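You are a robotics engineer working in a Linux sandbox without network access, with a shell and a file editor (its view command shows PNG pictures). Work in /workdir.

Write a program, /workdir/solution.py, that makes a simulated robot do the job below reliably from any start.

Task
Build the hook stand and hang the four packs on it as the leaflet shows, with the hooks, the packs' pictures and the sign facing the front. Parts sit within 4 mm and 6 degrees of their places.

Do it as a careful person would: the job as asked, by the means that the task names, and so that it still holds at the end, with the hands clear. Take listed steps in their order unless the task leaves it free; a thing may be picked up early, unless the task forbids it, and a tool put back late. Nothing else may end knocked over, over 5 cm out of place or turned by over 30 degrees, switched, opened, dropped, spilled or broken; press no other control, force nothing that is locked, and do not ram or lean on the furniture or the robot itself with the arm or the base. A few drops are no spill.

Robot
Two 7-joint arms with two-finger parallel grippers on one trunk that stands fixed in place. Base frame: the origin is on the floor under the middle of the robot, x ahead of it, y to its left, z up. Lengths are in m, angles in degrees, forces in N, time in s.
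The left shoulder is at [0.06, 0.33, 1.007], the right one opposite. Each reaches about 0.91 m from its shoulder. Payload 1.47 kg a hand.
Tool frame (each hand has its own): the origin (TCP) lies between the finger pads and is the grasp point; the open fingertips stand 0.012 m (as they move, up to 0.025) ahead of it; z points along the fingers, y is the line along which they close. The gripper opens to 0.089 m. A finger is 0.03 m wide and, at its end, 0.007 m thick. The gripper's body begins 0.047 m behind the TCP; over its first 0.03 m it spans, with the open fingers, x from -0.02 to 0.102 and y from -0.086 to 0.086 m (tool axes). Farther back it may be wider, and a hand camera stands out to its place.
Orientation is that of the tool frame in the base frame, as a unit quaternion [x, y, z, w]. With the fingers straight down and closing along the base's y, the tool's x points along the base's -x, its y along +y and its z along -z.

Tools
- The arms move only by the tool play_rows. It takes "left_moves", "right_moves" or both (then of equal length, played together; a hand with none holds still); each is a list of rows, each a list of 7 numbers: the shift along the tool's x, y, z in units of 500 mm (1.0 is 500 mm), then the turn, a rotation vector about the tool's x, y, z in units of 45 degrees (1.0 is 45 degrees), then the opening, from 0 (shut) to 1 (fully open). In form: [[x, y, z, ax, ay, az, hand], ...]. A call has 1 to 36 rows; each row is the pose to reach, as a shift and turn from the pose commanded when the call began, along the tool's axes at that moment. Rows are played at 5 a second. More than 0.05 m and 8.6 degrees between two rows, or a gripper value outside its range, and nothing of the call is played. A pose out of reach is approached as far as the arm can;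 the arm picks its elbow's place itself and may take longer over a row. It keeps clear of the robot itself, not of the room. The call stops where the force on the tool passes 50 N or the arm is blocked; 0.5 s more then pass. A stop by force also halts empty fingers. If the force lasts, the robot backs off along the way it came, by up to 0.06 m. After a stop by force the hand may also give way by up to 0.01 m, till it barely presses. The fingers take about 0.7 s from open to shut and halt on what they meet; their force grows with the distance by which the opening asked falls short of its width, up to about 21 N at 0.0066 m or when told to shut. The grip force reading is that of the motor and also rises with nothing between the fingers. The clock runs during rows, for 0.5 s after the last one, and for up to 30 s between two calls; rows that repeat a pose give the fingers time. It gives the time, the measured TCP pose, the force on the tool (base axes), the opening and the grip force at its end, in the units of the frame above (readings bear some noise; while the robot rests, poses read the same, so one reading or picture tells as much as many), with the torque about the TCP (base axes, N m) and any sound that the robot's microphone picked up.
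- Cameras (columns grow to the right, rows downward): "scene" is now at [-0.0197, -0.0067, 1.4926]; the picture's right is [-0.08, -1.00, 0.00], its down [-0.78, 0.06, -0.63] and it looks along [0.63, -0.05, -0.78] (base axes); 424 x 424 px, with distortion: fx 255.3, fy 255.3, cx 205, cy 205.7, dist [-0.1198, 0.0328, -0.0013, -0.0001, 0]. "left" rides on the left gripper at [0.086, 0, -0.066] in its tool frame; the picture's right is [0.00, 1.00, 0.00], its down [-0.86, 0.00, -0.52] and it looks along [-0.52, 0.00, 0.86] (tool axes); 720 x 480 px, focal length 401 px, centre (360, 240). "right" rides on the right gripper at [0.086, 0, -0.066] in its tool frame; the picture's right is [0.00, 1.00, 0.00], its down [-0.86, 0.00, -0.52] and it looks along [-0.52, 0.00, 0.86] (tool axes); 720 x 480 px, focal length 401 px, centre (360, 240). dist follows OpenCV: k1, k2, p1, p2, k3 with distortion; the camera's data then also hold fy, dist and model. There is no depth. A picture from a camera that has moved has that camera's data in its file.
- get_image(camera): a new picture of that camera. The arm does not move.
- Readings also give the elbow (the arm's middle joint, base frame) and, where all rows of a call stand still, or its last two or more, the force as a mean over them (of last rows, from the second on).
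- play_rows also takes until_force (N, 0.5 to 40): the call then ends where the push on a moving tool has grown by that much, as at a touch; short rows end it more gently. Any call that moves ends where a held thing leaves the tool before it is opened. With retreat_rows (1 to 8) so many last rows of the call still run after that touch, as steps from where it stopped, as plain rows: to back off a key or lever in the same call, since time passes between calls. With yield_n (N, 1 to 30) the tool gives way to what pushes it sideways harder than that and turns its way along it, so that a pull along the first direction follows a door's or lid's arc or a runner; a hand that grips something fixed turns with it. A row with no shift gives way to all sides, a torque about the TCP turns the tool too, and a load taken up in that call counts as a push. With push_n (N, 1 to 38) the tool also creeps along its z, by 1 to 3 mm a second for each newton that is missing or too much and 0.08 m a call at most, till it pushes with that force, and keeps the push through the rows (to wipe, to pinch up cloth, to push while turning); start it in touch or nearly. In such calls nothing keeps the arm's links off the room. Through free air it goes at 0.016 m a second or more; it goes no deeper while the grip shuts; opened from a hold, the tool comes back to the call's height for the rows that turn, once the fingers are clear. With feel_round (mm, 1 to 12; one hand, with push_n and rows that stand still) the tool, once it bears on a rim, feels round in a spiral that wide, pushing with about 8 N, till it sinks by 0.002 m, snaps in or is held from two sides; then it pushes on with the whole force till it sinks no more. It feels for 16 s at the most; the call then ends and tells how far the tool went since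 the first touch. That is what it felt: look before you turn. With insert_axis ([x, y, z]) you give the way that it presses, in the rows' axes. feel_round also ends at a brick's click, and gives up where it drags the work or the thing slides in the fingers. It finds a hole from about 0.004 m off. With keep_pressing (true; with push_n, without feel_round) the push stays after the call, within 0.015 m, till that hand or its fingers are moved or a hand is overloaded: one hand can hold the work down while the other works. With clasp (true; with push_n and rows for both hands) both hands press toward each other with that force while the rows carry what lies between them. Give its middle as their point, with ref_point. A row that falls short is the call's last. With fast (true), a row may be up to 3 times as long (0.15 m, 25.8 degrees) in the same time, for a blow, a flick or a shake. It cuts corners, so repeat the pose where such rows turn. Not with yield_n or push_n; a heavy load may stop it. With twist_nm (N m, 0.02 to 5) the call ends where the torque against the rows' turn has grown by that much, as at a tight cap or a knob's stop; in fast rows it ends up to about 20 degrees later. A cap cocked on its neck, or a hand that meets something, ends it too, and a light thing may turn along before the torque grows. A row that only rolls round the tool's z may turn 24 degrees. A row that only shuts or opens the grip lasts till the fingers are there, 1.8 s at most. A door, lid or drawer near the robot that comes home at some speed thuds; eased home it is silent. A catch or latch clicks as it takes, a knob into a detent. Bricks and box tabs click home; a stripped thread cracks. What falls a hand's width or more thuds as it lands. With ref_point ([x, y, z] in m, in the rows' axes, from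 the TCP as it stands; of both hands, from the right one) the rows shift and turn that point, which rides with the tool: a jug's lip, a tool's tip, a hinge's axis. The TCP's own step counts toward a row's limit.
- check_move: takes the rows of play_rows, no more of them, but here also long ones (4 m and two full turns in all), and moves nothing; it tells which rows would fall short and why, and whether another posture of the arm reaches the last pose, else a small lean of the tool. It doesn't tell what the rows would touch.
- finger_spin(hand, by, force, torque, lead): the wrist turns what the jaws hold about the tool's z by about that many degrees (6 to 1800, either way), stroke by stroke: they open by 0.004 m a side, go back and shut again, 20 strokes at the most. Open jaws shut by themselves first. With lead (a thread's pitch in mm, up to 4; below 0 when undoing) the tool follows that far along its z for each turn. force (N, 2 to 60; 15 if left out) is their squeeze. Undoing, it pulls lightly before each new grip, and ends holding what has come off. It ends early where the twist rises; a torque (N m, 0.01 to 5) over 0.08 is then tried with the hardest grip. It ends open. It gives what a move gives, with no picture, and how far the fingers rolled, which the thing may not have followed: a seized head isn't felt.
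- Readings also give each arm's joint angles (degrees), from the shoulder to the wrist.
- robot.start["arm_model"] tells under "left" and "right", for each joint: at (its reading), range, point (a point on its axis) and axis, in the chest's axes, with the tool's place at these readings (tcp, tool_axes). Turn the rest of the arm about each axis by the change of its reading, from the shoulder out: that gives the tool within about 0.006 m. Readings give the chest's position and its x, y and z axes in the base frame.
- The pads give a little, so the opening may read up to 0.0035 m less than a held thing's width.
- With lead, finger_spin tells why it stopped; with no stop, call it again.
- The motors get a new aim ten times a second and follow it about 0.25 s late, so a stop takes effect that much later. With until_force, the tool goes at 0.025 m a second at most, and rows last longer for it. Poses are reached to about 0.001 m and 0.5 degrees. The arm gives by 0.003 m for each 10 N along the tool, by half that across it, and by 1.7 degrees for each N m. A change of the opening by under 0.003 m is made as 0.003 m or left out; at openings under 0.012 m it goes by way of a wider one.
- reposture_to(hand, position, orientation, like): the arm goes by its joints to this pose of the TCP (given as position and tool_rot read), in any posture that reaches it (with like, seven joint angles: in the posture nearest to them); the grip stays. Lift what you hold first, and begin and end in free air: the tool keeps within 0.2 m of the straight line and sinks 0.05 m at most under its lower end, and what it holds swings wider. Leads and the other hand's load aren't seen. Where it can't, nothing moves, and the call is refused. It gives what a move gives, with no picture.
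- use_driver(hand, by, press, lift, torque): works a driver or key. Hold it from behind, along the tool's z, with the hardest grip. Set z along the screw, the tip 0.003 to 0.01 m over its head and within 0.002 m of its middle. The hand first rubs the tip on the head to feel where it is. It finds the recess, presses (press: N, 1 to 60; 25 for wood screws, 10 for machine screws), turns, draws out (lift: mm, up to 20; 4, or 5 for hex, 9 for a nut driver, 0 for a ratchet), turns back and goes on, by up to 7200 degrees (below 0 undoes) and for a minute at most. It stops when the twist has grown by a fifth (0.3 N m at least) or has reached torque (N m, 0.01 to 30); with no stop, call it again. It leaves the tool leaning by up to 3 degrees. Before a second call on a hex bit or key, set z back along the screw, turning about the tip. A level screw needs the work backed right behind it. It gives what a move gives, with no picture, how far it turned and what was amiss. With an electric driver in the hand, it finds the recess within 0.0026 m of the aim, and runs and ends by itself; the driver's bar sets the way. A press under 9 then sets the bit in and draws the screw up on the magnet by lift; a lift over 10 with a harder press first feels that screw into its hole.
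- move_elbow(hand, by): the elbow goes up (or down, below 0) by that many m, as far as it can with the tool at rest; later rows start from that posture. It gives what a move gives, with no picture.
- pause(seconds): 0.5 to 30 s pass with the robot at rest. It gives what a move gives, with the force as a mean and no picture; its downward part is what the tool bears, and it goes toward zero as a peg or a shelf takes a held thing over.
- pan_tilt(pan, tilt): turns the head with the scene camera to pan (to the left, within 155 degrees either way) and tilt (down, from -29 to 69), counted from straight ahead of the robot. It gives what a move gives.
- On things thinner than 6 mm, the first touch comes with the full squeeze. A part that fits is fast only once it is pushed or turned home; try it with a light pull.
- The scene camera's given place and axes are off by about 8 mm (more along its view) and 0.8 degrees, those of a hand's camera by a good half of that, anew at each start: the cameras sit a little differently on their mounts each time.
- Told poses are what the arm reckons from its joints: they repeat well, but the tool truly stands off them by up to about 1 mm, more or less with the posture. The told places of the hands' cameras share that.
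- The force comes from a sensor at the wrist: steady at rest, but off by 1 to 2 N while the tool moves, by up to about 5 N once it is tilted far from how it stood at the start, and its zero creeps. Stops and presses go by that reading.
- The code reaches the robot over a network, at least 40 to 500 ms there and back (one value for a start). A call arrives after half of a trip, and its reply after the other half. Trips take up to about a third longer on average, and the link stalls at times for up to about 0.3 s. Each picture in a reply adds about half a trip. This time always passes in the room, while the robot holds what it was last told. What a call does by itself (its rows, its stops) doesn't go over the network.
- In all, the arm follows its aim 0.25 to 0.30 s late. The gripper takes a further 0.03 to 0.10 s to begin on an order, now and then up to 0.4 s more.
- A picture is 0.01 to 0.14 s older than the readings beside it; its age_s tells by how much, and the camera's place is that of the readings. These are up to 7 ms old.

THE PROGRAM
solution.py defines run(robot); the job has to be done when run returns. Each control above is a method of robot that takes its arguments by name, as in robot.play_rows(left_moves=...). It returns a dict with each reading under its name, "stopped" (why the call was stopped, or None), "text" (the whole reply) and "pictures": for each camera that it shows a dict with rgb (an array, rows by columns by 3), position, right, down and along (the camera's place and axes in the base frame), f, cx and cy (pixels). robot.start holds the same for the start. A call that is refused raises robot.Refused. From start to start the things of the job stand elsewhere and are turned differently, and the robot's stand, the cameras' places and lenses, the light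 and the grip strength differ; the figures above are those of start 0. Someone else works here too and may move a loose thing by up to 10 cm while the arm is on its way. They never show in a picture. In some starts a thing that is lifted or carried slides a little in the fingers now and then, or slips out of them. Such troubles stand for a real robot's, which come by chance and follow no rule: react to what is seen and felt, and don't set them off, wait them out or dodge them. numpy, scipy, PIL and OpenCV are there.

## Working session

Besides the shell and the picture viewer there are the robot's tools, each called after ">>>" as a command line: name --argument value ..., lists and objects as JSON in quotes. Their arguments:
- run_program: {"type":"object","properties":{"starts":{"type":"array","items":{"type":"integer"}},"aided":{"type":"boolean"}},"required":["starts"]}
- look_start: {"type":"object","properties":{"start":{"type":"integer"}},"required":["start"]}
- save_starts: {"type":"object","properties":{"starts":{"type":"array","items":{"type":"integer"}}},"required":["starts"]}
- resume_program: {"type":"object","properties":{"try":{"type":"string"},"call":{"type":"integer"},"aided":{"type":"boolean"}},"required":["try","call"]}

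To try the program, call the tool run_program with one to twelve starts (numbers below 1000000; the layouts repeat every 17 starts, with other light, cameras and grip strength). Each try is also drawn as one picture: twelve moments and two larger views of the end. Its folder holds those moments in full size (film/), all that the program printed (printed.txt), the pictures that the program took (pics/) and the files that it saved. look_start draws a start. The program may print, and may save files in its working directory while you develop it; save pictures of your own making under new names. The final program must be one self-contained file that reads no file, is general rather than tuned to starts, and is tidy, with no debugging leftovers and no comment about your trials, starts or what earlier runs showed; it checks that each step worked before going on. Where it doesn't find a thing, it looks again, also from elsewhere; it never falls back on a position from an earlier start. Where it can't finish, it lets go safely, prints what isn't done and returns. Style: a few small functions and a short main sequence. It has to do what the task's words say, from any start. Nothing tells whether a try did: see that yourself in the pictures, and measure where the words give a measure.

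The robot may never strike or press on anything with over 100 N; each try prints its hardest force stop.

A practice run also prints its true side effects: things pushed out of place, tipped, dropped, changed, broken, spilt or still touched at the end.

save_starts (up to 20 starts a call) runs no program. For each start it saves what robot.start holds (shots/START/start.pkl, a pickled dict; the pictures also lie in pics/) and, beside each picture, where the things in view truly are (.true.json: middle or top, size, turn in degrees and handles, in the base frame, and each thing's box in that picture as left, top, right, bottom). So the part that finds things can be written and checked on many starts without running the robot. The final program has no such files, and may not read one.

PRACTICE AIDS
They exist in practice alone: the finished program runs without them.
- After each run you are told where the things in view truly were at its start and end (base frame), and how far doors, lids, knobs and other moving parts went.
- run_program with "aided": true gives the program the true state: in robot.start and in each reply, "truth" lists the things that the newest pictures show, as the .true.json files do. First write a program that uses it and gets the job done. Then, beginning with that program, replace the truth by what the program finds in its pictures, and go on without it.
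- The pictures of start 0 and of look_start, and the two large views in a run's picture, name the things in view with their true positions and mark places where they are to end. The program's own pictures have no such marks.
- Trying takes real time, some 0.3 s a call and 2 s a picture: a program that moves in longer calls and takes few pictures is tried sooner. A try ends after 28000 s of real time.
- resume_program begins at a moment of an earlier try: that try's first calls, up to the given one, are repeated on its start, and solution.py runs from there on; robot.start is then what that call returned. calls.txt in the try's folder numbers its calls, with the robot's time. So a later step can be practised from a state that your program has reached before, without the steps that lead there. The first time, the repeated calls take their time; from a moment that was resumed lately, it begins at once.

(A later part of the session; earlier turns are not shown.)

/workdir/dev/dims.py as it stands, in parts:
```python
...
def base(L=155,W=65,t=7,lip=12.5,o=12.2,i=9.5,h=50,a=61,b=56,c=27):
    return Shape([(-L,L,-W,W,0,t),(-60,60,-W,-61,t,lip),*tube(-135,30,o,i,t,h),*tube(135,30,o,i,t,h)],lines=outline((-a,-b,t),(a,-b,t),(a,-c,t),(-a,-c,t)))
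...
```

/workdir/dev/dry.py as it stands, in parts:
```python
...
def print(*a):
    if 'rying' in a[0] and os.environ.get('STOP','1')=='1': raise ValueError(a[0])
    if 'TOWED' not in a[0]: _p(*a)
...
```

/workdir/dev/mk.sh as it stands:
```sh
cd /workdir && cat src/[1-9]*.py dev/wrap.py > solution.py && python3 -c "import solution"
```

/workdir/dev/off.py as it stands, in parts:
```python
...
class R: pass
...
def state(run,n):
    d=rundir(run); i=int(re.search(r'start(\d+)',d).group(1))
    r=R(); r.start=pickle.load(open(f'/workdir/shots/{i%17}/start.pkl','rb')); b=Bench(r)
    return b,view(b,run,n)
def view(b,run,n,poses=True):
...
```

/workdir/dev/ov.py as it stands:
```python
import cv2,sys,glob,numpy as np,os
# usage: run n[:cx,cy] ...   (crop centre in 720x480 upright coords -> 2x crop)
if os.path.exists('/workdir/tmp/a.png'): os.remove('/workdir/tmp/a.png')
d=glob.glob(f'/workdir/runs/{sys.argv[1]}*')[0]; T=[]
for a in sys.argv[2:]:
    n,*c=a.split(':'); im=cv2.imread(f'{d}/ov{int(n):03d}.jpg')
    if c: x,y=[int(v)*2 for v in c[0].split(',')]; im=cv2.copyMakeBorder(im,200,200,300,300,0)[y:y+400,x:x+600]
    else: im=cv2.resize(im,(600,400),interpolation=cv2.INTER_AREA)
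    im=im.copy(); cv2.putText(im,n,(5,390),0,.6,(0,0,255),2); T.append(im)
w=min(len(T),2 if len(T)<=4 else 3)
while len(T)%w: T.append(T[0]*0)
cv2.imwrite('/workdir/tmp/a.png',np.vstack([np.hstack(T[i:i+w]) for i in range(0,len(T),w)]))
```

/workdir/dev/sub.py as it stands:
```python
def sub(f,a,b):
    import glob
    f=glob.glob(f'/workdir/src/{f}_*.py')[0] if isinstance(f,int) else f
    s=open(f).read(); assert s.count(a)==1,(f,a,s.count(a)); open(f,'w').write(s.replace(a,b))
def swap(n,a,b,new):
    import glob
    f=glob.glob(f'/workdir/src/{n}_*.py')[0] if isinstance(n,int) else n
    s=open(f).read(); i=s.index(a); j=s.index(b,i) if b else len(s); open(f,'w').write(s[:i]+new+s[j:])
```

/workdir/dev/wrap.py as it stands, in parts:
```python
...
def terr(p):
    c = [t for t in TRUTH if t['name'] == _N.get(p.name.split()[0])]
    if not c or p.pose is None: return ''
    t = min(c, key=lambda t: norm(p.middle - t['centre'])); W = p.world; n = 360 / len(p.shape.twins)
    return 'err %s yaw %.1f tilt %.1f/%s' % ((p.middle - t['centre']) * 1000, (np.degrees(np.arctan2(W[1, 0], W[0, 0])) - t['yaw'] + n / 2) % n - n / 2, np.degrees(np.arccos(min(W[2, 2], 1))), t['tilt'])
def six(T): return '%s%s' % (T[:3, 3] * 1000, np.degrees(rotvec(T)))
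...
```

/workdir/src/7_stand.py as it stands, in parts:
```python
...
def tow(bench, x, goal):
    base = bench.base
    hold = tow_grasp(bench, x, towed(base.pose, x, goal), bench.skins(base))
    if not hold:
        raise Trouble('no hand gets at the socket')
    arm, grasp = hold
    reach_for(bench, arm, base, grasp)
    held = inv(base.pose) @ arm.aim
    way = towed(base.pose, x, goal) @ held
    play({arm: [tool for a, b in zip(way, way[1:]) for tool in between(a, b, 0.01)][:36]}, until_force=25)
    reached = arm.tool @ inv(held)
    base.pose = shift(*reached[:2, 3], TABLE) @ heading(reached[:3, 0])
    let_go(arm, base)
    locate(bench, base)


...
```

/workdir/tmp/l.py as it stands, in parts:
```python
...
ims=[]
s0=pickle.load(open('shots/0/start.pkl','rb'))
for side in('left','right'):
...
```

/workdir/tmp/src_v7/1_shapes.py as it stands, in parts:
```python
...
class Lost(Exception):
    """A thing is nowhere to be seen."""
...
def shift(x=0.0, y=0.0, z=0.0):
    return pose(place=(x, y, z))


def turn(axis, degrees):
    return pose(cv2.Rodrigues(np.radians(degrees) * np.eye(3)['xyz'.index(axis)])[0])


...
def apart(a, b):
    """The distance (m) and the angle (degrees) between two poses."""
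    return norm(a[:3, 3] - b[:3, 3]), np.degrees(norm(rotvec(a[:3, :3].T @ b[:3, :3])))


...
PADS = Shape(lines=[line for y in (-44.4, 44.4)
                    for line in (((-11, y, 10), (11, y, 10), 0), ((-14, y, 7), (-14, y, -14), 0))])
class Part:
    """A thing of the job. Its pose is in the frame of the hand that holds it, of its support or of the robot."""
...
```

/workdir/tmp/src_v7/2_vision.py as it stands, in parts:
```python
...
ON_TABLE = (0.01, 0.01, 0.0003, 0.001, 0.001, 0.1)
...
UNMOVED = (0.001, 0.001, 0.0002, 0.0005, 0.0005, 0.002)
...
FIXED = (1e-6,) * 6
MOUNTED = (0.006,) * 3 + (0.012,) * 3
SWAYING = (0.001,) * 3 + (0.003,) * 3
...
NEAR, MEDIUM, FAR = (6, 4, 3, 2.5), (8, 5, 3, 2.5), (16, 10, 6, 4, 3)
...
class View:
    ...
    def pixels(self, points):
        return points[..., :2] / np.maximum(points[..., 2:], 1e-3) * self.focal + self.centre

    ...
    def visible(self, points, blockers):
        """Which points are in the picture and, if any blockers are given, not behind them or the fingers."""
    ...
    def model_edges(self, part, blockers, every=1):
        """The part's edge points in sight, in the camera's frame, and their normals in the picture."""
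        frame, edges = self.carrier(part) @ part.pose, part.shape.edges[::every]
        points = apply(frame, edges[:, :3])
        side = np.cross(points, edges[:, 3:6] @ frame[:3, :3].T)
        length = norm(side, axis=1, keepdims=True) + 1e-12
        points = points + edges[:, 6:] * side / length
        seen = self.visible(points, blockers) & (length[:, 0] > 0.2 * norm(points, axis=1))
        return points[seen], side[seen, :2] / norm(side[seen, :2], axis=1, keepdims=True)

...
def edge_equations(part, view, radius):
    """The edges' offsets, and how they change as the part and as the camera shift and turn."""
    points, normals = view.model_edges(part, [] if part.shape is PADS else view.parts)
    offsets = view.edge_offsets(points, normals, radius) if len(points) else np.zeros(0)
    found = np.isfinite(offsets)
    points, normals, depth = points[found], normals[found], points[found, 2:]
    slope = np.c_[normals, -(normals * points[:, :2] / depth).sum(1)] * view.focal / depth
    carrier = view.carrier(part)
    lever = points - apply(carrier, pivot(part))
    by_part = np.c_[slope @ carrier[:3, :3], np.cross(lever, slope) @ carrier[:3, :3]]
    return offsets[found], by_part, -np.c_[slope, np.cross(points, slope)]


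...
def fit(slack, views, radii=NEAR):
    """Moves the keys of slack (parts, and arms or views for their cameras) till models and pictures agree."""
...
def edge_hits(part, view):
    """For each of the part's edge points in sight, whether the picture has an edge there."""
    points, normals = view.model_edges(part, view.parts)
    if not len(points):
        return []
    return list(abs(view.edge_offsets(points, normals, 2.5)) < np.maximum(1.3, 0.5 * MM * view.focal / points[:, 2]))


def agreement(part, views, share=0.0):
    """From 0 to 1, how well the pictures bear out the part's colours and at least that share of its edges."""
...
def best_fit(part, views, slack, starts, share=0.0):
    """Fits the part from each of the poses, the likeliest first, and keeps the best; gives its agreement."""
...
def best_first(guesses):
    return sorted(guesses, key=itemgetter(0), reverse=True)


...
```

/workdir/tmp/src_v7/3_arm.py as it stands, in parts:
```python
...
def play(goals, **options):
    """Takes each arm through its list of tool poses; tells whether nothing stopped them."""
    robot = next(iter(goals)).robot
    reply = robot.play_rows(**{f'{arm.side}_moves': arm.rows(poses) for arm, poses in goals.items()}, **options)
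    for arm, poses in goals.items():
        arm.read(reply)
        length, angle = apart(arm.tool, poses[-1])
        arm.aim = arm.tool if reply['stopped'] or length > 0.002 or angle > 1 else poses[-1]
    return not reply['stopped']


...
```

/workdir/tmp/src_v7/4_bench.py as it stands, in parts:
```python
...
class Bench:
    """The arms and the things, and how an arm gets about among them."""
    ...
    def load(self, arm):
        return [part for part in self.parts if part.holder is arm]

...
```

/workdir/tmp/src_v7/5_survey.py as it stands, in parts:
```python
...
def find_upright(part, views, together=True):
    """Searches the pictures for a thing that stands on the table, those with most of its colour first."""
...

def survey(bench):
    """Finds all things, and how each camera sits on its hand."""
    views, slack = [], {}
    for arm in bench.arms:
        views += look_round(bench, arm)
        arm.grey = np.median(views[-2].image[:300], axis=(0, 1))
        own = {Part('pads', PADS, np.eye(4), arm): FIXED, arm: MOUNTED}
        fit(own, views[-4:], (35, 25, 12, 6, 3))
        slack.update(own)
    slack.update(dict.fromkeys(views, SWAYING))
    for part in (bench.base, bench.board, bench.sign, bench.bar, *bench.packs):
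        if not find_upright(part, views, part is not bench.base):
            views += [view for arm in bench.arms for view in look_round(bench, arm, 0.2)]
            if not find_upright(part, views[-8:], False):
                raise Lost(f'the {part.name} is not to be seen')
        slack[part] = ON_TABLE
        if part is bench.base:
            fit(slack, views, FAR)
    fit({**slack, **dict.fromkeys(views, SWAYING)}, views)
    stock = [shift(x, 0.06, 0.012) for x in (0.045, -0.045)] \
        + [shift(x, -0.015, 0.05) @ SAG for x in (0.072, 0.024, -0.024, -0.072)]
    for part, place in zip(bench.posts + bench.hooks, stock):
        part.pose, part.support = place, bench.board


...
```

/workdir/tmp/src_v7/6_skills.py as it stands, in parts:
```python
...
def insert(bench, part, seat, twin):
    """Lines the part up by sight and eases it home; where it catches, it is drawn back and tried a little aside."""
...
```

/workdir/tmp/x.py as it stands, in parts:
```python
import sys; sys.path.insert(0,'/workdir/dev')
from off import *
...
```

View /workdir/tmp/a.png

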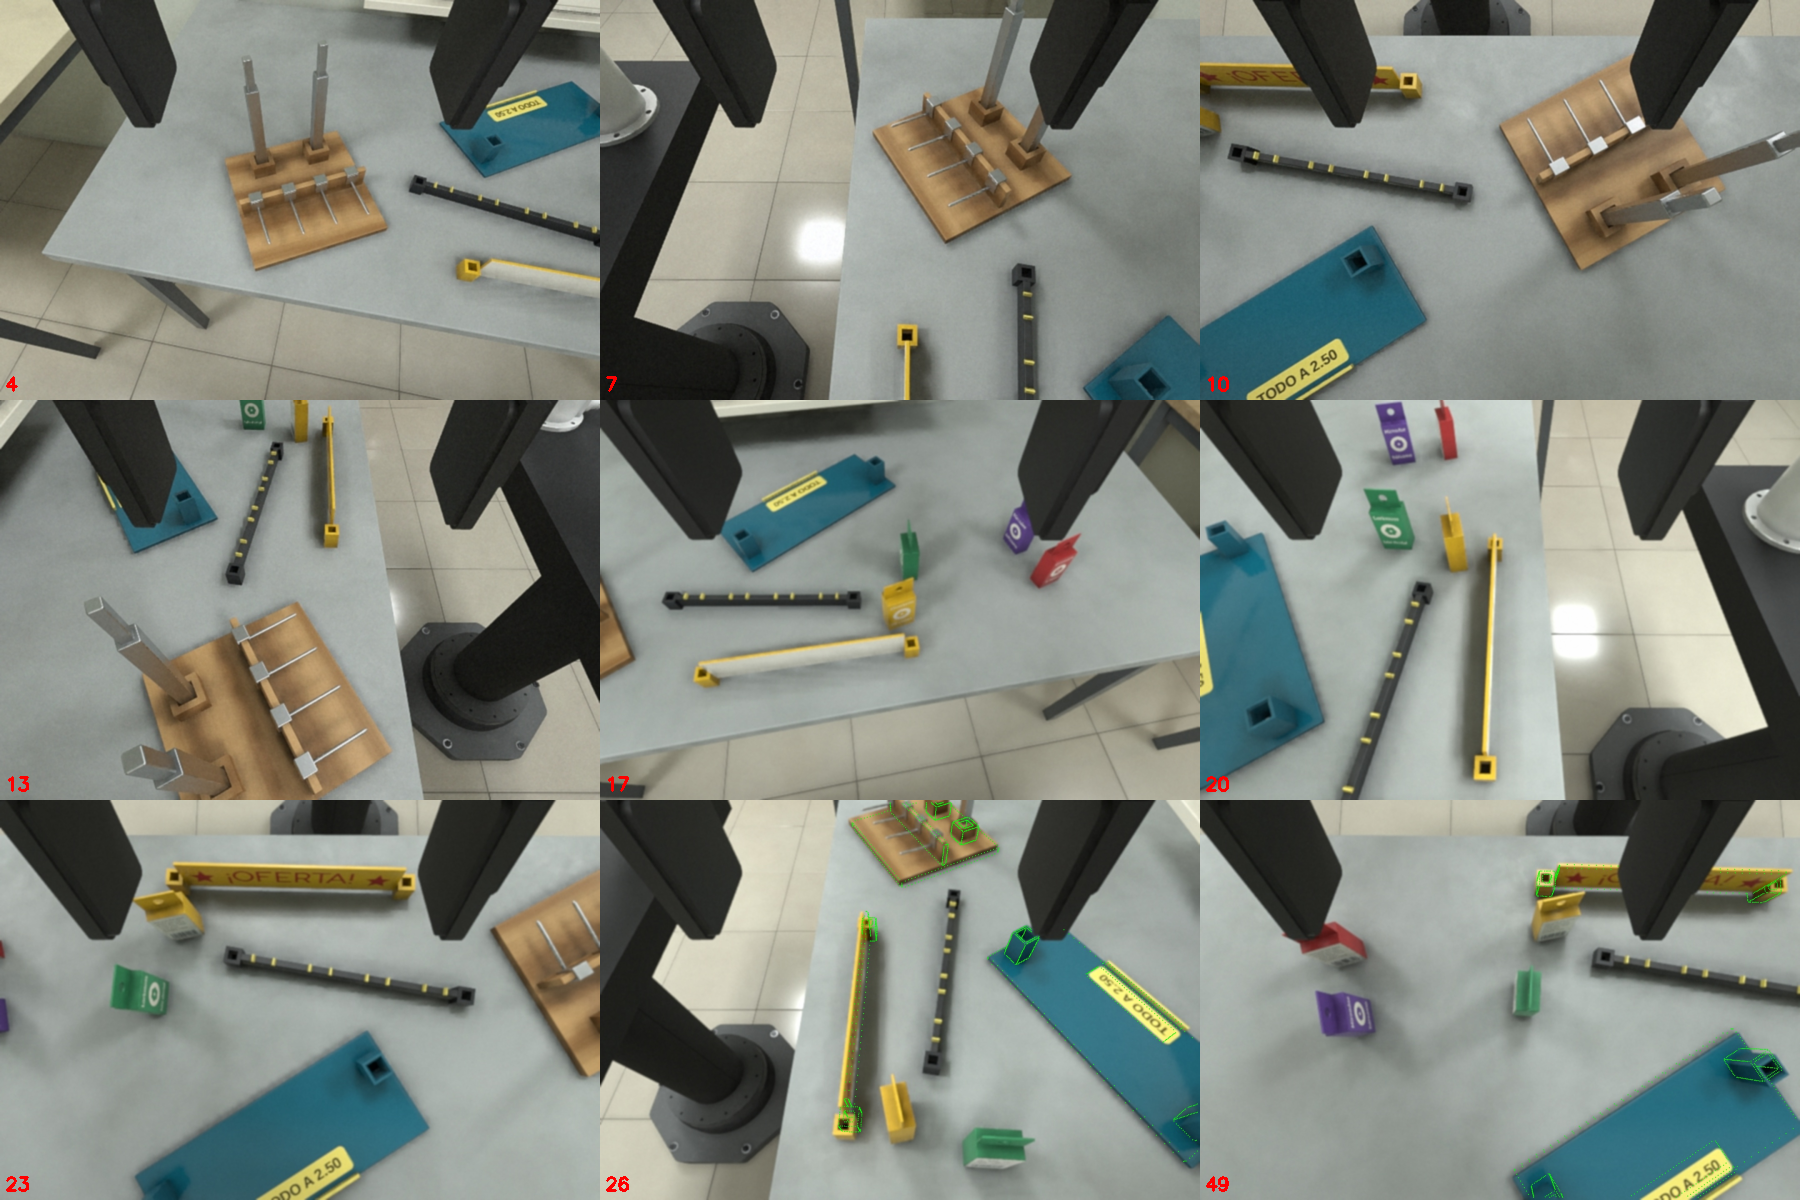

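```bash
cd /workdir && cat dev/t_survey.py; for d in runs/*; do [ -f $d/v004.pkl -o -f $d/v003.pkl -o -f $d/v005.pkl ] && echo -n "$(basename $d) "; done
```

```text
import pickle,sys,time
exec(open('src/1_shapes.py').read()+open('src/2_vision.py').read())
np.set_printoptions(suppress=True,linewidth=160,precision=1)
class A: pass
def load(i):
    S=pickle.load(open(f'runs/007_start{i}/survey.pkl','rb')); arms={}; parts=[]; views=[]
    for s in('left','right'):
        a=arms[s]=A(); a.width=OPEN; a.tool=pose(Rotation.from_quat(S[0][s+'_tool_rot']).as_matrix(),S[0][s+'_position'])
        a.told_mount=a.mount=inv(a.tool)@camera_pose(S[0]['pictures'][s])
    for r in S[1:]:
        s,p=list(r['pictures'].items())[0]; views.append(View(arms[s],p,parts))
    for s,k in(('left',2),('right',6)): arms[s].grey=np.median(views[k].image[:300],axis=(0,1))
    T={}
    for r in S:
        for t in r['truth']: T[t['name']]=t
    return arms,parts,views,T
NAMES=dict(base='stand base',board='parts board',bar='cross bar',sign='offer sign',red='hair tie pack',green='dental floss pack',yellow='plaster pack',purple='lip balm pack',leaflet='leaflet')
def err(p,T):
    t=T.get(NAMES[p.name])
    if t is None or p.pose is None: return '?'
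    return '%.0f,%.0f,%.0f'%(*((p.pose[:2,3]-t['centre'][:2])*1000),(np.degrees(np.arctan2(p.pose[1,0],p.pose[0,0]))-t['yaw']+180)%360-180)

def overlay(v,parts,s=2):
    im=cv2.resize(np.uint8(v.image)[...,::-1],None,fx=s,fy=s,interpolation=cv2.INTER_CUBIC)
    for p in parts:
        if p.pose is None or (p.holder and p.holder is not v.arm): continue
        for u in v.pixels(v.model_edges(p,[] if p.shape is PADS else v.parts)[0]): cv2.circle(im,tuple(int(round(a)) for a in (u+.5)*s-.5),1,(0,255,0),-1)
        for u in v.pixels(v.model_spots(p,v.parts)[0]): cv2.circle(im,tuple(int(round(a)) for a in (u+.5)*s-.5),2,(255,0,255),-1)
    return im[::-1,::-1]
def survey(i):
    arms,parts,views,T=load(i); pads=[]; t=time.time()
    for a in arms.values():
        pads.append(Part('pads',PADS,np.eye(4),a)); vs=[v for v in views if v.arm is a]
        fit({pads[-1]:FIXED,a:MOUNTED},vs,(35,25,12,6,3)); a.tool=shift(z=5)
    for n,sh,ks in [('base',BASE,(2,6)),('board',BOARD,(0,1)),('bar',BAR,(2,6,3,7)),('sign',SIGN,(0,4,3,7)),*[(c,pack_shape(c),(4,5,6)) for c in PACKS],('leaflet',LEAFLET,(8,))]:
        p=Part(n,sh); parts.append(p); sc=[]
        for k in ks:
            if n=='leaflet': s=search(p,[views[k]],[shift(z=TABLE)@turn('z',-90)],np.array([.95,-.15]),(.25,.35),12)
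            else: s=search(p,[v for v in views[:8] if v is not views[k] and n!='base']+[views[k]],[shift(z=TABLE)],np.array([.62,0]),(.33,.7))
            sc.append(round(float(s),2))
            if s>.6: break
        if n=='base': fit({p:ON_TABLE,**{q:FIXED for q in pads},**{a:MOUNTED for a in arms.values()}},views[:8],(16,10,6,4,3))
        if n=='purple': fit({**{p:ON_TABLE for p in parts},**{q:FIXED for q in pads},**{a:MOUNTED for a in arms.values()}},views[:8],(4,3,2.5))
        print(f'{n} {sc} [{err(p,T)}]',end=' | ')
    print(round(time.time()-t),'s')
    return arms,parts,views,T,pads
if __name__=='__main__':
  for i in map(int,sys.argv[1:]):
    arms,parts,views,T,pads=survey(i)
    for k in (2,6,8): cv2.imwrite(f'tmp/sv{i}_{k}.png',overlay(views[k],parts+pads))
    m={a:a.mount for a in arms.values()}
    fit({**{p:ON_TABLE for p in parts[:8]},**{a:MOUNTED for a in arms.values()}},views[:8],(4,3,2.5,2.5))
    print('   pads at',[(apply(a.mount@inv(m[a]),np.array([-.014,0,.01]))*1000) for a in m],[rotvec(a.mount@inv(m[a]))*1000 for a in m],[(inv(a.told_mount)@a.mount)[:3,3]*1000 for a in m])
008_start9 010_start9 011_start9 014_start1 014_start9 016_start10 016_start11 016_start12 016_start13 016_start14 016_start15 016_start16 016_start19 016_start21 016_start22 020_start0 020_start10 020_start13 020_start3 021_start0 021_start13 021_start16 021_start19 022_start13 022_start16 022_start18 022_start23 022_start25 022_start29 023_start26 023_start28 024_start22 024_start24 024_start25 024_start26 024_start29 024_start32 025_start22 025_start24 025_start34 025_start35 025_start36 025_start37 025_start38 025_start40 025_start44 025_start45 025_start48 025_start50 026_start51 026_start52 026_start54 026_start56 026_start58 026_start59 026_start60 026_start62 026_start63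 026_start64 026_start66 026_start67 
```

```bash
cd /workdir && cat > dev/sv.py <<'EOF'
# survey regression: sv.py k n [pattern]  (part k of n)
import sys,os; sys.path.insert(0,'dev')
from off import *
k,n=int(sys.argv[1]),int(sys.argv[2]); pats=sys.argv[3:] or ['0[12]*']
runs={}
for pat in pats:
  for d in sorted(glob.glob(f'runs/{pat}')):
    if len(glob.glob(d+'/v0[0-2]*.pkl'))>=8 and d[5:8]>='016': runs[d[9:]]=d[5:]
runs=list(runs.values())[k::n]
r=R(); r.start=pickle.load(open('shots/0/start.pkl','rb')); b=Bench(r)
VERB=os.environ.get('V'); LOG=[]
def e(p): return re.sub(r'err | tilt.*|[\[\]]','',' '.join(terr(p).split()))
_fit=S.fit
def fit2(slack,views,*a):
    _fit(slack,views,*a)
    if VERB and any(isinstance(q,Arm) for q in slack): print('  mounts',[six(inv(a.told_mount)@a.mount) for a in b.arms],e(b.base),np.array([agreement(b.base,[v]) for v in views])*100 if b.base.pose is not None else '')
S.fit=fit2
_se=S.search
def se(p,*a):
    s=_se(p,*a); LOG.append((p.name,s))
    if VERB: print('  search',p.name,'%.2f'%s,e(p))
    return s
S.search=se
for run in runs:
    ns=[int(f[-7:-4]) for f in sorted(glob.glob(f'runs/{run}/v0*.pkl'))[:8]]
    for p in b.parts: p.pose=p.holder=p.support=None
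    V=[];TT=[]
    for m in ns: V.append(view(b,run+'/',m,False)); TT+=S.TRUTH
    S.TRUTH[:]=TT; LOG.clear()
    for a in b.arms: a.mount=a.told_mount
    def look_round(bench,arm,aside=0.0):
        if aside: raise Lost('again')
        return [v for v in V if v.arm is arm]
    S.look_round=look_round; t=time.time(); res=''
    try: S.survey(b)
    except Lost as x: res='LOST '+LOG[-1][0]
    P=[p for p in b.parts if p.pose is not None and not p.support and terr(p)]
    E=np.array([[float(x) for x in e(p).replace('yaw','').split()] for p in P])
    last={n:max(s for m,s in LOG if m==n) for n,_ in LOG}
    print(run,res,'maxerr %.1f yaw %.1f'%(norm(E[:,:2],axis=1).max(),abs(E[:,3]).max()),'scores',' '.join('%d'%(s*100) for s in last.values()),'n',len(LOG),'final',' '.join('%d'%(100*agreement(p,V)) for p in P),'%.0fs'%(time.time()-t),*[six(inv(a.told_mount)@a.mount) for a in b.arms if os.environ.get('M')],flush=True)
EOF
V=1 OMP_NUM_THREADS=1 timeout 500 python3 dev/sv.py 0 1 026_start51 026_start52 | cut -c1-200
```

```text
  mounts ['[ 1.5 -1.7 -1.1][-0.   0.  -0.4]', '[0. 0. 0.][ 0. -0.  0.]']  
  mounts ['[ 1.5 -1.7 -1.1][-0.   0.  -0.4]', '[  1.6  -5.9 -14.9][-0.2 -0.3 -0.9]']  
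  search base 0.39 27. 14.5 -0.  yaw 8.0
  search base 0.52  4.3 -1.5 0.  yaw 1.1
  search base 0.91  1.8 2.4 -0.1 yaw 0.1
  mounts ['[ 1.4 -2.2 -0.9][-0.3  0.1 -0.4]', '[-2.8 -0.7 -2.6][-0.5  0.  -0.3]']  0.3 1.2 -0.2 yaw 0.0 [77.4 84.9 92.  71.7 58.2 11.4 44.4 63. ]
  search board 0.60 -1. 1.2 0.3 yaw -0.3
  search board 0.60 -1. 1.2 0.3 yaw -0.3
  search board 0.60 -1. 1.2 0.3 yaw -0.3
  search board 0.60 -1.1 1.2 0.3 yaw -0.2
  search board 0.60 -1. 1.2 0.3 yaw -0.3
  search board 0.44 -4.5 7.4 0.3 yaw -0.2
  search board 0.02 -137.4 -123.2 0.2 yaw 150.3
  search board 0.00  -35.2 -571.5 0.  yaw -123.0
  search sign 0.43 -2.6 0.3 0.2 yaw -1.5
  search sign 0.44 -2.8 0.4 0.2 yaw -1.5
  search sign 0.20 -131.7 142.3 0.2 yaw -92.0
  search sign 0.30 5.1 0. 0.1 yaw -178.1
  search sign 0.44 -2.8 0.4 0.2 yaw -1.5
  search sign 0.45 0.3 0.2 0.3 yaw -0.2
  search sign 0.45 0.3 0.2 0.3 yaw -0.2
  search sign 0.09 132.9 99.2 0.1 yaw 75.6
026_start51 LOST sign maxerr 1.6 yaw 0.3 scores 91 59 44 n 19 final 55 59 44 30s
  mounts ['[ 5.3 -6.9  3.3][ 0.   0.1 -0.1]', '[0. 0. 0.][0. 0. 0.]']  
  mounts ['[ 5.3 -6.9  3.3][ 0.   0.1 -0.1]', '[0.2 1.7 2.2][ 0.2  0.1 -0.1]']  
  search base 0.86  1.5 -0.6 0.5 yaw -0.1
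  mounts ['[ 5.5 -7.2  3.5][-0.2 -0.  -0.2]', '[-0.   1.6  2.2][ 0.2  0.2 -0.1]'] 1.1 0.3 0.5 yaw -0.1 [85.3 90.3 86.3 87.8 97.3 82.  86.4 91.2]
  search board 0.70 0.4 0.9 0.3 yaw 0.1
  search sign 0.33 -137.6 141.8 0.  yaw 86.1
  search sign 0.25 -132.1 -133.1 -0.1 yaw -91.9
  search sign 0.85 -0. -0.2 -0.1 yaw 0.2
  search cross bar 0.82  0.7 0.4 -0.3 yaw -0.1
  search red pack 0.88  0.6 -0. 0.1 yaw 0.2
  search yellow pack 0.87  0.3 -0.6 0.5 yaw 0.2
  search green pack 0.87 1.1 0.1 0.3 yaw -0.3
  search purple pack 0.73  0.1 -0.1 0.2 yaw 0.1
  mounts ['[ 5.4 -7.3  3.5][-0.2  0.  -0.2]', '[0.2 1.8 2.2][ 0.2  0.2 -0.1]'] 0.8 0.2 0.5 yaw -0.0 [84.7 90.2 86.  87.2 97.7 82.  86.6 91. ]
026_start52  maxerr 0.8 yaw 0.4 scores 86 69 84 81 87 87 87 72 n 10 final 87 83 81 88 88 89 76 85 12s
```

```bash
cd /workdir && cat > tmp/p1.py <<'EOF'
import sys; sys.path.insert(0,'dev')
from off import *
b,v=state('026_start51/',17); V=[view(b,'026_start51/',n,False) for n in (17,20,23,26)]; a=v.arm
pad=Part('pads',PADS,np.eye(4),a); T=[]
def show():
    im=cv2.resize(np.uint8(np.clip(V[2].image*1.5,0,255))[...,::-1],None,fx=2,fy=2,interpolation=cv2.INTER_CUBIC)
    for u in V[2].pixels(V[2].model_edges(pad,[])[0]): cv2.circle(im,tuple(int(round(x)) for x in (u+.5)*2-.5),2,(0,255,0),-1)
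    T.append(im[::-1,::-1][100:400,100:1340])
a.mount=a.told_mount; show()
fit({pad:FIXED,a:MOUNTED},V,(35,25,12,6,3)); show()
cv2.imwrite('tmp/a.png',np.vstack(T))
EOF
OMP_NUM_THREADS=1 timeout 500 python3 tmp/p1.py
```

```text
(no output)
```

View /workdir/tmp/a.png

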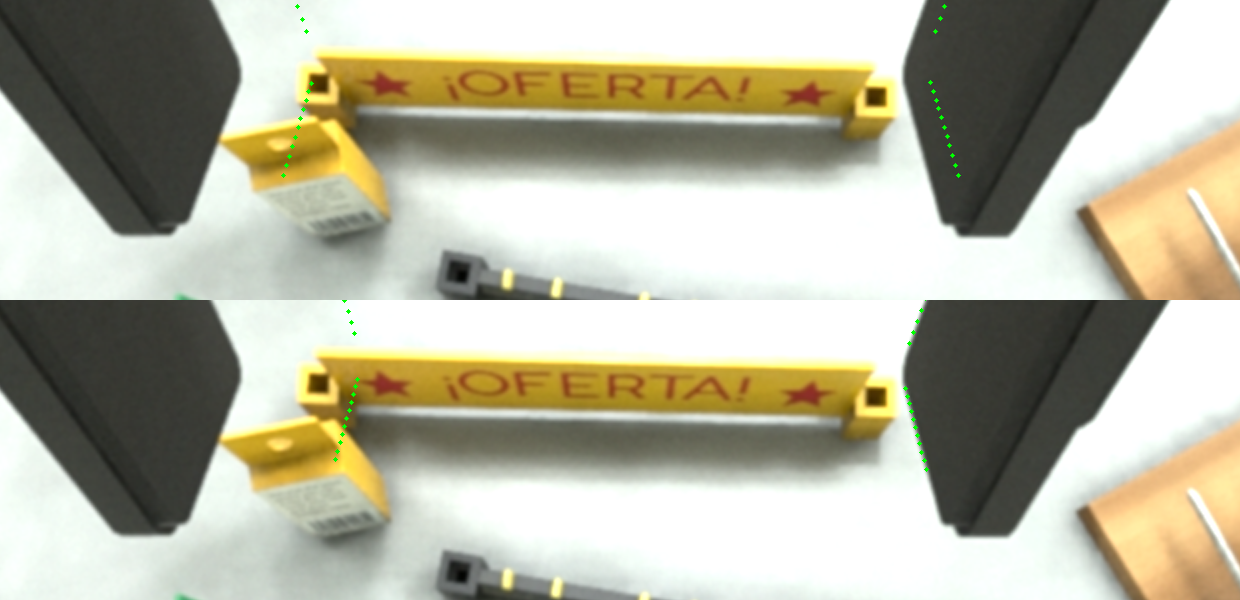

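```bash
cd /workdir && cat > tmp/e.py <<'EOF'
import sys; sys.path.insert(0,'/workdir/dev')
from sub import *
sub(2,"""        seen = self.visible(points, blockers) & (length[:, 0] > 0.2 * norm(points, axis=1))
""","""        seen = self.visible(points, [] if part.shape is PADS else blockers)
        seen &= length[:, 0] > 0.2 * norm(points, axis=1)
""")
sub(2,"view.model_edges(part, [] if part.shape is PADS else view.parts)","view.model_edges(part, view.parts)")
swap(5,"def survey(bench):","    stock = [",'''def sight_pads(arm, views):
    """Finds how the camera sits on the hand from where it sees the pads; gives the slack for later fits."""
    pads, found = Part('pads', PADS, np.eye(4), arm), []
    slack = {pads: FIXED, arm: MOUNTED}
    for offset in product((0, 0.008, -0.008), repeat=3):
        arm.mount = arm.told_mount @ shift(*offset)
        fit(slack, views, FAR)
        found.append((agreement(pads, views, len(views)) - np.dot(apart(arm.mount, arm.told_mount), (3, 0.1)), arm.mount))
    arm.mount = best_first(found)[0][1]
    return slack


def survey(bench):
    """Finds all things, and how each camera sits on its hand."""
    views, slack = [], {}
    for arm in bench.arms:
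        views += look_round(bench, arm)
        arm.grey = np.median(views[-2].image[:300], axis=(0, 1))
        slack.update(sight_pads(arm, views[-4:]))
    for part in (bench.base, bench.board, bench.sign, bench.bar, *bench.packs):
        if not find_upright(part, views, part is not bench.base):
            views += [view for arm in bench.arms for view in look_round(bench, arm, 0.2)]
            if not find_upright(part, views[-8:], False):
                raise Lost(f'the {part.name} is not to be seen')
        slack[part] = ON_TABLE
        fit(slack, views, FAR if part is bench.base else NEAR)
    fit({**slack, **dict.fromkeys(views, SWAYING)}, views, MEDIUM)
    for part in (bench.sign, *bench.packs):
        best_fit(part, views, UNMOVED, [part.pose, part.pose @ turn('z', 180)])
''')
EOF
python3 tmp/e.py && sh dev/mk.sh && (for k in 0 1; do M=1 OMP_NUM_THREADS=1 timeout 540 python3 dev/sv.py $k 2 > tmp/sv$k 2>&1 & done; wait); sort tmp/sv0 tmp/sv1 | sed 's/  */ /g; s/_start/_/; s/maxerr //; s/scores //; s/final.*s \[/[/' | cut -c1-150
```

```text
016_11 1.2 yaw 0.5 91 75 83 81 86 93 82 86 n 8 [-0.8 -2.2 -7.9][-0.2 -0. 0.2] [-0.5 6.1 5.9][-0.4 0.4 -0.4]
016_12 1.3 yaw 0.6 82 76 61 79 88 92 89 90 n 10 [1.8 2.5 3.9][ 0.3 -0.4 -0. ] [ 1.4 1.6 -7. ][-0.2 -0.1 0.2]
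016_14 1.6 yaw 0.6 81 75 88 80 89 90 88 94 n 12 [ -2.3 4.5 -17.4][0.1 0.1 0.3] [ -3.4 3.8 -12.7][-0.3 0.3 0.2]
016_15 1.8 yaw 1.1 79 68 85 75 89 91 83 88 n 11 [ 2.5 -3.8 8.7][-0.2 0.1 -0. ] [-0.3 1.9 -3.8][-0. -0.1 0.1]
016_21 1.9 yaw 0.4 85 69 81 82 84 86 89 86 n 10 [ 0.4 -1.3 -3.9][-0.3 -0.5 -0.4] [-0.8 0.9 -2. ][-0.3 0.1 -0.3]
020_10 0.8 yaw 0.5 92 76 84 78 89 90 86 86 n 9 [ 1.8 -5.9 -1.1][ 0.7 -0.5 -0.4] [-2. -5.7 2.6][-0.6 0.3 0.2]
020_3 0.8 yaw 0.8 87 67 89 79 84 89 91 90 n 10 [ 1.1 -10.1 -2.9][ 0.1 -0.4 0. ] [-3.6 0.1 3.1][-0.3 -0.4 0.3]
021_0 2.1 yaw 0.7 77 68 82 74 77 83 82 88 n 9 [-1.2 -3.3 -9.1][-0.6 -0.4 -0.2] [ 2.2 -0.4 -5.5][-0.2 -0.1 0.3]
021_19 1.3 yaw 0.5 93 77 88 79 87 88 87 83 n 12 [-1.7 -0. -2.1][-0.4 -0.2 0.3] [ 2.2 1.4 -2.1][-0.3 0.2 0. ]
022_13 0.9 yaw 0.5 91 71 84 83 77 94 86 74 n 8 [-1. -0.1 -6.2][0. 0.4 0. ] [-2.9 2.4 0.3][ 0.5 -0.1 0.2]
022_16 1.1 yaw 0.5 90 73 89 78 89 91 88 90 n 10 [-2.2 -4.7 1.1][-0.2 -0.5 -0.2] [-1.9 1.3 -2.1][-0.1 -0.2 0.1]
022_18 1.1 yaw 0.3 89 74 86 82 86 87 86 79 n 10 [-5.3 1.9 -4.5][ 0.2 0.2 -0.4] [ 0.8 4. -1.2][0.3 0. 0.7]
022_23 1.2 yaw 1.6 86 76 88 81 85 90 89 86 n 8 [1.1 0.9 5.5][ 0.1 -0. 0.2] [-6.2 2. -3. ][ 0.1 0. -0. ]
023_28 1.0 yaw 0.6 94 73 81 79 87 94 80 80 n 8 [-3.9 -3.1 4.7][ 0.2 -0.2 -0.2] [ 0.4 2.1 -2.5][0.2 0.3 0.1]
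024_25 0.9 yaw 0.4 89 69 89 79 90 91 84 93 n 8 [-0.1 -4.8 -0.1][ 0.1 -0.3 0.1] [ 1.1 -0. -4.7][-0.2 -0.3 0.1]
024_26 1.5 yaw 0.5 88 66 78 79 88 89 73 89 n 9 [0.2 0.2 1. ][0.1 0.3 0.5] [ 4.6 2.5 -2.7][ 0. -0.4 -0. ]
024_29 1.1 yaw 0.7 85 70 60 74 89 92 84 89 n 11 [ -3.8 -2.1 -14.1][ 0.7 -0.4 -0.2] [2.8 2.2 2.1][ 0.1 -0.1 0.3]
024_32 1.5 yaw 1.2 86 71 86 78 92 92 90 95 n 11 [ 2.6 -2.9 -2.8][-0.4 -0.4 0.4] [1. 3.5 3. ][-0.1 0. 0.2]
025_22 1.4 yaw 0.5 87 72 87 76 79 88 90 90 n 8 [-3.3 -2.8 3.2][-0.1 -0.2 0.1] [ 1.6 4.8 -8.8][-0.3 0. 0.4]
025_24 1.1 yaw 0.4 80 68 64 73 92 89 88 91 n 8 [ 3.2 -0.4 -0.5][ 0.3 -0.1 0.1] [-1.3 -6.7 0.2][-0.3 0.2 -0. ]
025_34 1.1 yaw 1.1 77 71 84 77 76 87 82 90 n 9 [1.4 2.4 2.1][-0.3 -0.1 -0.3] [-0.9 5.9 -3.5][ 0.4 0.5 -0. ]
025_35 2.0 yaw 0.5 84 71 79 79 88 83 87 77 n 9 [ 2.5 -1.8 -3.2][ 0.1 -0.2 -0.1] [0.2 1.8 3.1][ 0.2 -0.1 0. ]
025_36 1.3 yaw 0.6 90 72 83 72 85 82 82 85 n 11 [-3.5 -0.2 1.1][-0.3 -0.2 -0.1] [-2. -2.9 -1.4][0.2 0.2 0.7]
025_37 1.4 yaw 0.7 87 74 88 75 83 90 93 93 n 10 [ 4.5 -2.3 -2.8][-0.3 0.1 -0.4] [ 0.9 -6.6 -5.2][ 0.2 -0.4 0.4]
025_38 0.9 yaw 0.8 82 72 80 79 75 79 81 83 n 8 [-1.4 0.2 5.5][-0.1 -0.3 -0. ] [ 2.7 -1.8 -1.5][-0.2 -0.1 0. ]
025_40 2.1 yaw 1.5 85 76 85 72 86 90 87 87 n 8 [-2.6 -2.3 -1.6][0.3 0. 0.2] [ 1.6 0.3 11. ][ 0.3 0.4 -0.5]
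025_44 0.9 yaw 0.6 94 74 84 78 89 88 83 87 n 9 [ 2.7 -2.1 -7.8][-0.5 0.1 0.2] [ 4.5 -4.5 -6.1][0.3 0.4 0.2]
025_45 1.1 yaw 0.6 87 75 82 77 84 94 83 79 n 8 [0.4 0.1 7.1][-0.1 -0.2 -0.2] [ 2.1 -0.7 2.8][ 0.3 -0.1 -0.4]
025_48 1.2 yaw 0.6 79 69 80 72 85 84 84 85 n 12 [-0.4 3.2 0.3][-0.2 0. 0.4] [ 1.9 -1.6 -6.8][-0.1 -0.1 0. ]
025_50 1.2 yaw 0.6 93 73 83 79 92 91 89 88 n 10 [-3.7 -4.8 -8.6][-0.2 0.3 0.1] [ 0.1 3.3 -3.5][ 0.2 0.4 -0.1]
026_51 1.6 yaw 1.6 73 72 85 80 70 87 80 83 n 8 [ 1.3 -2.1 -1. ][-0.3 0.1 -0.4] [-7.1 4.5 9. ][-0.2 0.2 -0.2]
026_52 0.8 yaw 0.4 86 69 85 81 87 87 88 73 n 10 [ 5.4 -7.3 3.5][-0.2 0. -0.2] [0.1 1.8 2.2][ 0.2 0.2 -0.1]
026_54 1.0 yaw 0.8 89 72 84 77 88 91 89 89 n 11 [1.5 0.2 7.8][-0.2 -0.2 -0. ] [-1.1 -0.6 2.1][-0.2 0.1 -0.2]
026_56 1.0 yaw 0.5 89 72 89 81 74 91 89 94 n 8 [-0.6 -3. -0.9][0.1 0.1 0.1] [ 0.9 -3.7 2.5][0.1 0. 0.1]
026_58 0.7 yaw 0.4 79 61 70 69 89 84 81 77 n 9 [ 3.8 -0.2 -5. ][ 0.2 -0.2 -0. ] [-1.1 7.9 -2.6][ 0.2 0.1 -0.3]
026_59 1.6 yaw 0.5 83 68 87 78 85 86 84 87 n 8 [ 4.5 -3.4 4.9][ 0.6 -0.2 0.1] [-0.5 -1.1 -5.8][ 0. 0.2 -0.3]
026_60 0.9 yaw 0.5 85 69 82 84 89 91 75 89 n 9 [ -0.3 -1.3 -11.4][-0. -0.3 0.4] [-0.3 -4.8 10.1][-0.4 0.8 0.2]
026_62 1.1 yaw 0.5 92 72 84 79 81 89 82 86 n 8 [ 9.8 -0.4 -9.1][-0.2 0.5 0.4] [-6. -0.1 -2.6][ 0.4 0. -0.2]
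026_63 1.8 yaw 0.7 82 75 62 77 84 87 84 88 n 9 [-0.7 4.1 -4.8][-0.3 0.1 -0.2] [0.5 0.6 2.7][ 0.3 -0.2 -0.1]
026_64 1.6 yaw 0.6 91 60 75 74 78 94 84 86 n 8 [-0.7 -5.4 -2.1][-0.1 -0.1 0.1] [-0.6 3.9 4.3][-0. -0.2 0.3]
026_66 1.2 yaw 1.0 91 72 88 80 92 93 87 95 n 10 [3.7 4.1 8.7][ 0. 0.4 -0.3] [ 1.7 -6.1 -0.2][ 0.2 -0.1 -0.5]
026_67 1.5 yaw 0.5 88 70 84 78 87 90 88 88 n 10 [-1.3 6.9 2.5][-0.2 -0.2 0.2] [4.3 0.3 1.1][-0.3 0.3 -0.1]
```

```bash
cd /workdir && n=$(grep -n "left the tool" runs/026_start60/printed.txt | head -1 | cut -d: -f1); sed -n "$((n-4)),\$p" runs/026_start60/printed.txt | grep -v " best \| fit post\| fit base\| fit cross" | head -64 | sed 's/play_rows //; s/until_force/uf/; s/  */ /g' | cut -c1-165
```

```text
#222 PLAN hook 1 left w 15 at [ 3.1 0. 13.7] tilt 10 cam [-1. 0. 0.2] cost 0.0 cpu 34
 v228 fit hook 1 moved [ 0.3 0.8 -0. ][-0.1 0.1 0.2] agree 0.94 err [-0.1 0.4 -0.2] yaw 0.5 tilt 2.4/3 
 #230 left {'uf': 5} f [-0.2 -0.6 -0.2] w 28.9 T [10. -4. 0.] 
 #232 left {'uf': 10} f [-0.6 -0.4 -0.6] w 14.8 T [ 9. -9. 0.] 
 #235 reposture_to left {} f [ 0.1 -2. 1.3] w 0.0 T [18. 7. 2.] stopped (left hand): the held thing left the tool; the commanded pose is now the measured {'heard': '
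Trying again: the left arm was stopped (left hand): the held thing left the tool; the commanded pose is now the measured one.
#236 LOCATE base
 v245 fit hook 2 moved [ 0.4 -0.7 -0.2][ 0.2 -0.2 0. ] agree 0.82 err [-1. -0.3 0.6] yaw -0.2 tilt 3.0/3 
 v245 fit hook 3 moved [ 0.3 -0.5 -0.1][-0.4 0.1 0.1] agree 0.77 err [-0.8 0. 0.1] yaw 0.1 tilt 2.1/2 
 v245 fit hook 4 moved [ 0.3 -0.4 0. ][-0. -0.1 0. ] agree 0.78 err [-0.6 -0.1 0.2] yaw -0.1 tilt 2.3/2 
 #245 located, moved [-0.5 1. -0.4][ 0. -0. -0.1] err [-0.7 -0.3 0.2] yaw -0.1 tilt 0.1/0
#245 LOCATE hook 1
 #267 located, moved [ 123.9 8. -222.5][ 60.5 76.9 -50.1] err [-0.6 0.4 1.5] yaw 30.8 tilt 93.0/90
#267 PLAN hook 1 left w 23 at [-21. -19.1 -8.6] tilt 55 cam [-0.8 0.6 -0. ] cost 2.6 cpu 52
 v274 fit hook 1 moved [-0. -0.5 -0. ][-0. 0. 0.] agree 0.77 err [-0.3 0.8 1.5] yaw 30.8 tilt 93.0/90 
 #276 left {'uf': 5} f [-0.6 -0.1 0.1] w 36.7 T [ 5. -7. 6.] 
 #278 left {'uf': 10} f [-0.7 -0.2 0. ] w 24.2 T [ 6. -9. 8.] 
 v286 track hook 1 moved [ 0. -0. -0.][-0. 0. -0.] agree 0.74 err [1.2 1.3 1.3] yaw 4.1 tilt 90.1/89 
 #287 left {'uf': 4} f [-1.1 0.8 3.1] w 24.2 T [ 1. -12. 8.] stopped in row 9 (left hand): the force on the tool changed by as much as was asked; the c 
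 v291 fit hook 1 moved [-0. 0. 0.][ 0. 0. -0.] agree 0.18 err [19.6 11.2 0.5] yaw -5.0 tilt 90.0/90 UNSEEN
#291 LOCATE hook 1
 #301 located, moved [ 0.2 0.3 20. ][-7.1 -0.7 1. ] err [-1.3 -0.4 -0.3] yaw -10.6 tilt 88.5/90
#301 PLAN hook 1 right w 15 at [-30. 0. -1.5] tilt -18 cam [0.3 0. 0.9] cost 3.1 cpu 56
 v307 fit hook 1 moved [ 0. 0.5 -0.3][ 0. -0. -0.] agree 0.73 err [-0.7 -0.6 -0.3] yaw -10.6 tilt 88.5/90 
 #309 right {'uf': 5} f [-0.3 -0.3 -0.4] w 28.9 T [ 4. -3. -4.] 
 #311 right {'uf': 10} f [-0.6 -0.2 -0.4] w 15.2 T [ 2. -8. -5.] 
 REFUSED reposture_to it found no way there; nothing moved
 v317 track hook 1 moved [ 0.7 0.2 -0.1][ 0. -0.1 0. ] agree 0.54 err [ 0.9 -3.5 1.4] yaw -7.0 tilt 0.3/2 
 #318 right {'uf': 8} f [-2.2 0.9 -0.9] w 15.2 T [ 3. -10. -38.] 
 v320 track hook 1 moved [-0. -0. -0.][-0. 0. -0.] agree 0.61 err [ 0.4 -3.8 1. ] yaw -7.0 tilt 0.3/2 
 #321 right {'uf': 8} f [-2.4 0.9 -1.1] w 15.2 T [ 5. -10. -41.] 
 #322 right {'uf': 5} f [-2.5 0.8 -1. ] w 15.2 T [ 5. -10. -43.] stopped in row 3 (right hand): the force on the tool changed by as much as was asked; the 
 v324 track hook 1 moved [ 0.1 -0.1 0.1][-0. -0.2 0. ] agree 0.73 err [-0.1 -2.8 -0.6] yaw -4.9 tilt 0.4/3 
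 misfit hook 1 20.5 0.4deg [ 0.2 -0.3 20.5]
 #325 right {'uf': 10} f [-2.3 0.8 -1.3] w 15.2 T [ 10. -10. -40.] 
 v327 track hook 1 moved [0. 0. 0.][-0. -0.3 0. ] agree 0.72 err [ 0.2 -2.3 -0.2] yaw -4.4 tilt 0.3/2 
 #328 right {'uf': 8} f [-2.3 0.7 -0.9] w 15.2 T [ 5. -10. -39.] 
 v330 track hook 1 moved [-0. -0. -0.][-0. 0. 0.] agree 0.75 err [ 0.4 -2.9 -0.3] yaw -4.4 tilt 0.3/2 
 #331 right {'uf': 8} f [-2.3 0.9 -1.1] w 15.2 T [ 5. -10. -40.] 
 #332 right {'uf': 5} f [-2.4 1. -0.2] w 15.2 T [ 7. -12. -42.] stopped in row 4 (right hand): the force on the tool changed by as much as was asked; the 
 v334 track hook 1 moved [-0. -0. -0.][-0. 0. -0.] agree 0.75 err [-0.2 -3.1 -0.6] yaw -4.4 tilt 0.6/2 
 misfit hook 1 18.3 0.7deg [-0.1 -0.2 18.5]
 #335 right {'uf': 10} f [-2.6 0.7 -1.2] w 15.2 T [ 8. -12. -44.] 
 v337 track hook 1 moved [ 0.1 0.1 -0.1][-0. 0. 0.] agree 0.71 err [ 0.3 -2.7 -0.8] yaw -4.4 tilt 0.6/2 
 #338 right {'uf': 8} f [-2.5 0.8 -0.9] w 15.2 T [ 3. -12. -43.] 
 v340 track hook 1 moved [-0.1 -0. -0. ][-0. 0. -0.] agree 0.73 err [ 0.5 -2.1 0. ] yaw -4.4 tilt 0.6/2 
 #341 right {'uf': 8} f [-2.5 1. -1.1] w 15.2 T [ 5. -11. -43.] 
 #342 right {'uf': 5} f [-2.5 1. 0.2] w 15.2 T [ 4. -13. -45.] stopped in row 4 (right hand): the force on the tool changed by as much as was asked; the 
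 v344 track hook 1 moved [ 0. -0. 0.][-0. -0. 0.] agree 0.75 err [-0.3 -2.7 -0.7] yaw -4.3 tilt 0.3/2 
 misfit hook 1 18.0 0.4deg [ 0.7 -0.2 18.1]
 #345 right {'uf': 10} f [-2.4 0.8 -1. ] w 15.2 T [ 4. -12. -42.] 
 v347 track hook 1 moved [ 0.2 0.1 -0.2][-0. 0. 0.] agree 0.73 err [-0.2 -2.8 -0.8] yaw -4.2 tilt 0.4/2 
 #348 right {'uf': 8} f [-2.6 0.7 -1. ] w 15.2 T [ 5. -11. -43.] 
 v350 track hook 1 moved [-0. -0. -0.][-0. -0.1 0. ] agree 0.73 err [ 0. -1.9 -0.3] yaw -4.2 tilt 0.3/2 
 #351 right {'uf': 8} f [-2.5 0.9 -0.9] w 15.2 T [ 4. -11. -42.] 
 #352 right {'uf': 5} f [-2.7 0.6 -0.1] w 15.2 T [ 7. -14. -45.] stopped in row 4 (right hand): the force on the tool changed by as much as was asked; the 
 v354 track hook 1 moved [ 0. -0.1 -0.1][-0. 0.3 0. ] agree 0.76 err [-0.3 -2.4 -0.9] yaw -4.2 tilt 0.6/2 
 misfit hook 1 17.7 0.6deg [ 0.4 -0.2 17.7]
 #355 right {'uf': 10} f [-2.9 1.2 -0.7] w 15.2 T [ 1. -13. -47.] 
 v357 track hook 1 moved [-0. 0. -0.][0. 0. 0.] agree 0.74 err [-0.1 -1.9 -0.9] yaw -3.7 tilt 0.4/3 
 #358 right {'uf': 8} f [-2.6 0.8 -0.9] w 15.2 T [ 4. -11. -44.] 
 v360 track hook 1 moved [ 0. -0. -0.][-0. -0. -0.] agree 0.74 err [-0.2 -1.7 -0.9] yaw -3.7 tilt 0.4/3 
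 #361 right {'uf': 8} f [-2.5 0.6 -0.8] w 15.2 T [ 3. -11. -43.] 
 #362 right {'uf': 5} f [-2.5 0.7 -1. ] w 14.8 T [ 6. -11. -42.] stopped in row 4 (right hand): the force on the tool changed by as much as was asked; the 
```

```bash
cd /workdir && grep "PLAN hook 1\|rying\|located, " runs/026_start60/printed.txt | tail -22 | sed 's/  */ /g' | cut -c1-150; python3 dev/ov.py 026_start60 274:360,200 286:360,160 307:360,200 317:360,160 324:360,160 334
```

```text
Trying again: the left arm was stopped (left hand): the held thing left the tool; the commanded pose is now the measured one.
 #245 located, moved [-0.5 1. -0.4][ 0. -0. -0.1] err [-0.7 -0.3 0.2] yaw -0.1 tilt 0.1/0
 #267 located, moved [ 123.9 8. -222.5][ 60.5 76.9 -50.1] err [-0.6 0.4 1.5] yaw 30.8 tilt 93.0/90
#267 PLAN hook 1 left w 23 at [-21. -19.1 -8.6] tilt 55 cam [-0.8 0.6 -0. ] cost 2.6 cpu 52
 #301 located, moved [ 0.2 0.3 20. ][-7.1 -0.7 1. ] err [-1.3 -0.4 -0.3] yaw -10.6 tilt 88.5/90
#301 PLAN hook 1 right w 15 at [-30. 0. -1.5] tilt -18 cam [0.3 0. 0.9] cost 3.1 cpu 56
Trying again: the hook 1 does not go home.
 #385 located, moved [0.4 0.1 0.1][-0. 0. -0.1] err [-0.5 -0.1 0.1] yaw -0.1 tilt 0.1/0
Trying again: the hook 1 does not go home.
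 #458 located, moved [ 0.6 -0.2 0.1][-0. 0. -0.1] err [-0.6 -0. 0.1] yaw -0.1 tilt 0.1/0
Trying again: the hook 1 does not go home.
 #531 located, moved [0.5 0.3 0.1][-0. -0. -0.1] err [-0.6 -0. 0.1] yaw -0.1 tilt 0.2/0
#540 PLAN hook 1 right w 15 at [-22.6 0. 9.1] tilt 50 cam [-0.8 0. -0.6] cost 0.8 cpu 84
Trying again: the hook 1 does not go home.
 #620 located, moved [ 1. 0.2 -0.3][-0. -0. -0.] err [-0.6 -0. 0.3] yaw -0.1 tilt 0.2/0
Trying again: the hook 1 does not go home.
 #694 located, moved [0.8 0. 0. ][-0. -0. -0.1] err [-0.4 -0.1 0.6] yaw -0.1 tilt 0.2/0
#703 PLAN hook 1 right w 15 at [-22.6 0. 9.1] tilt 50 cam [-0.8 0. -0.6] cost 0.8 cpu 100
Trying again: the hook 1 does not go home.
 #783 located, moved [ 0.8 -0. -0.2][-0. -0. -0.] err [-0.6 -0.1 0.2] yaw -0.1 tilt 0.2/0
Trying again: the hook 1 does not go home.
 #856 located, moved [ 0.9 0.1 -0.3][-0. -0. -0.] err [-0.6 -0. 0.2] yaw -0.1 tilt 0.2/0
```

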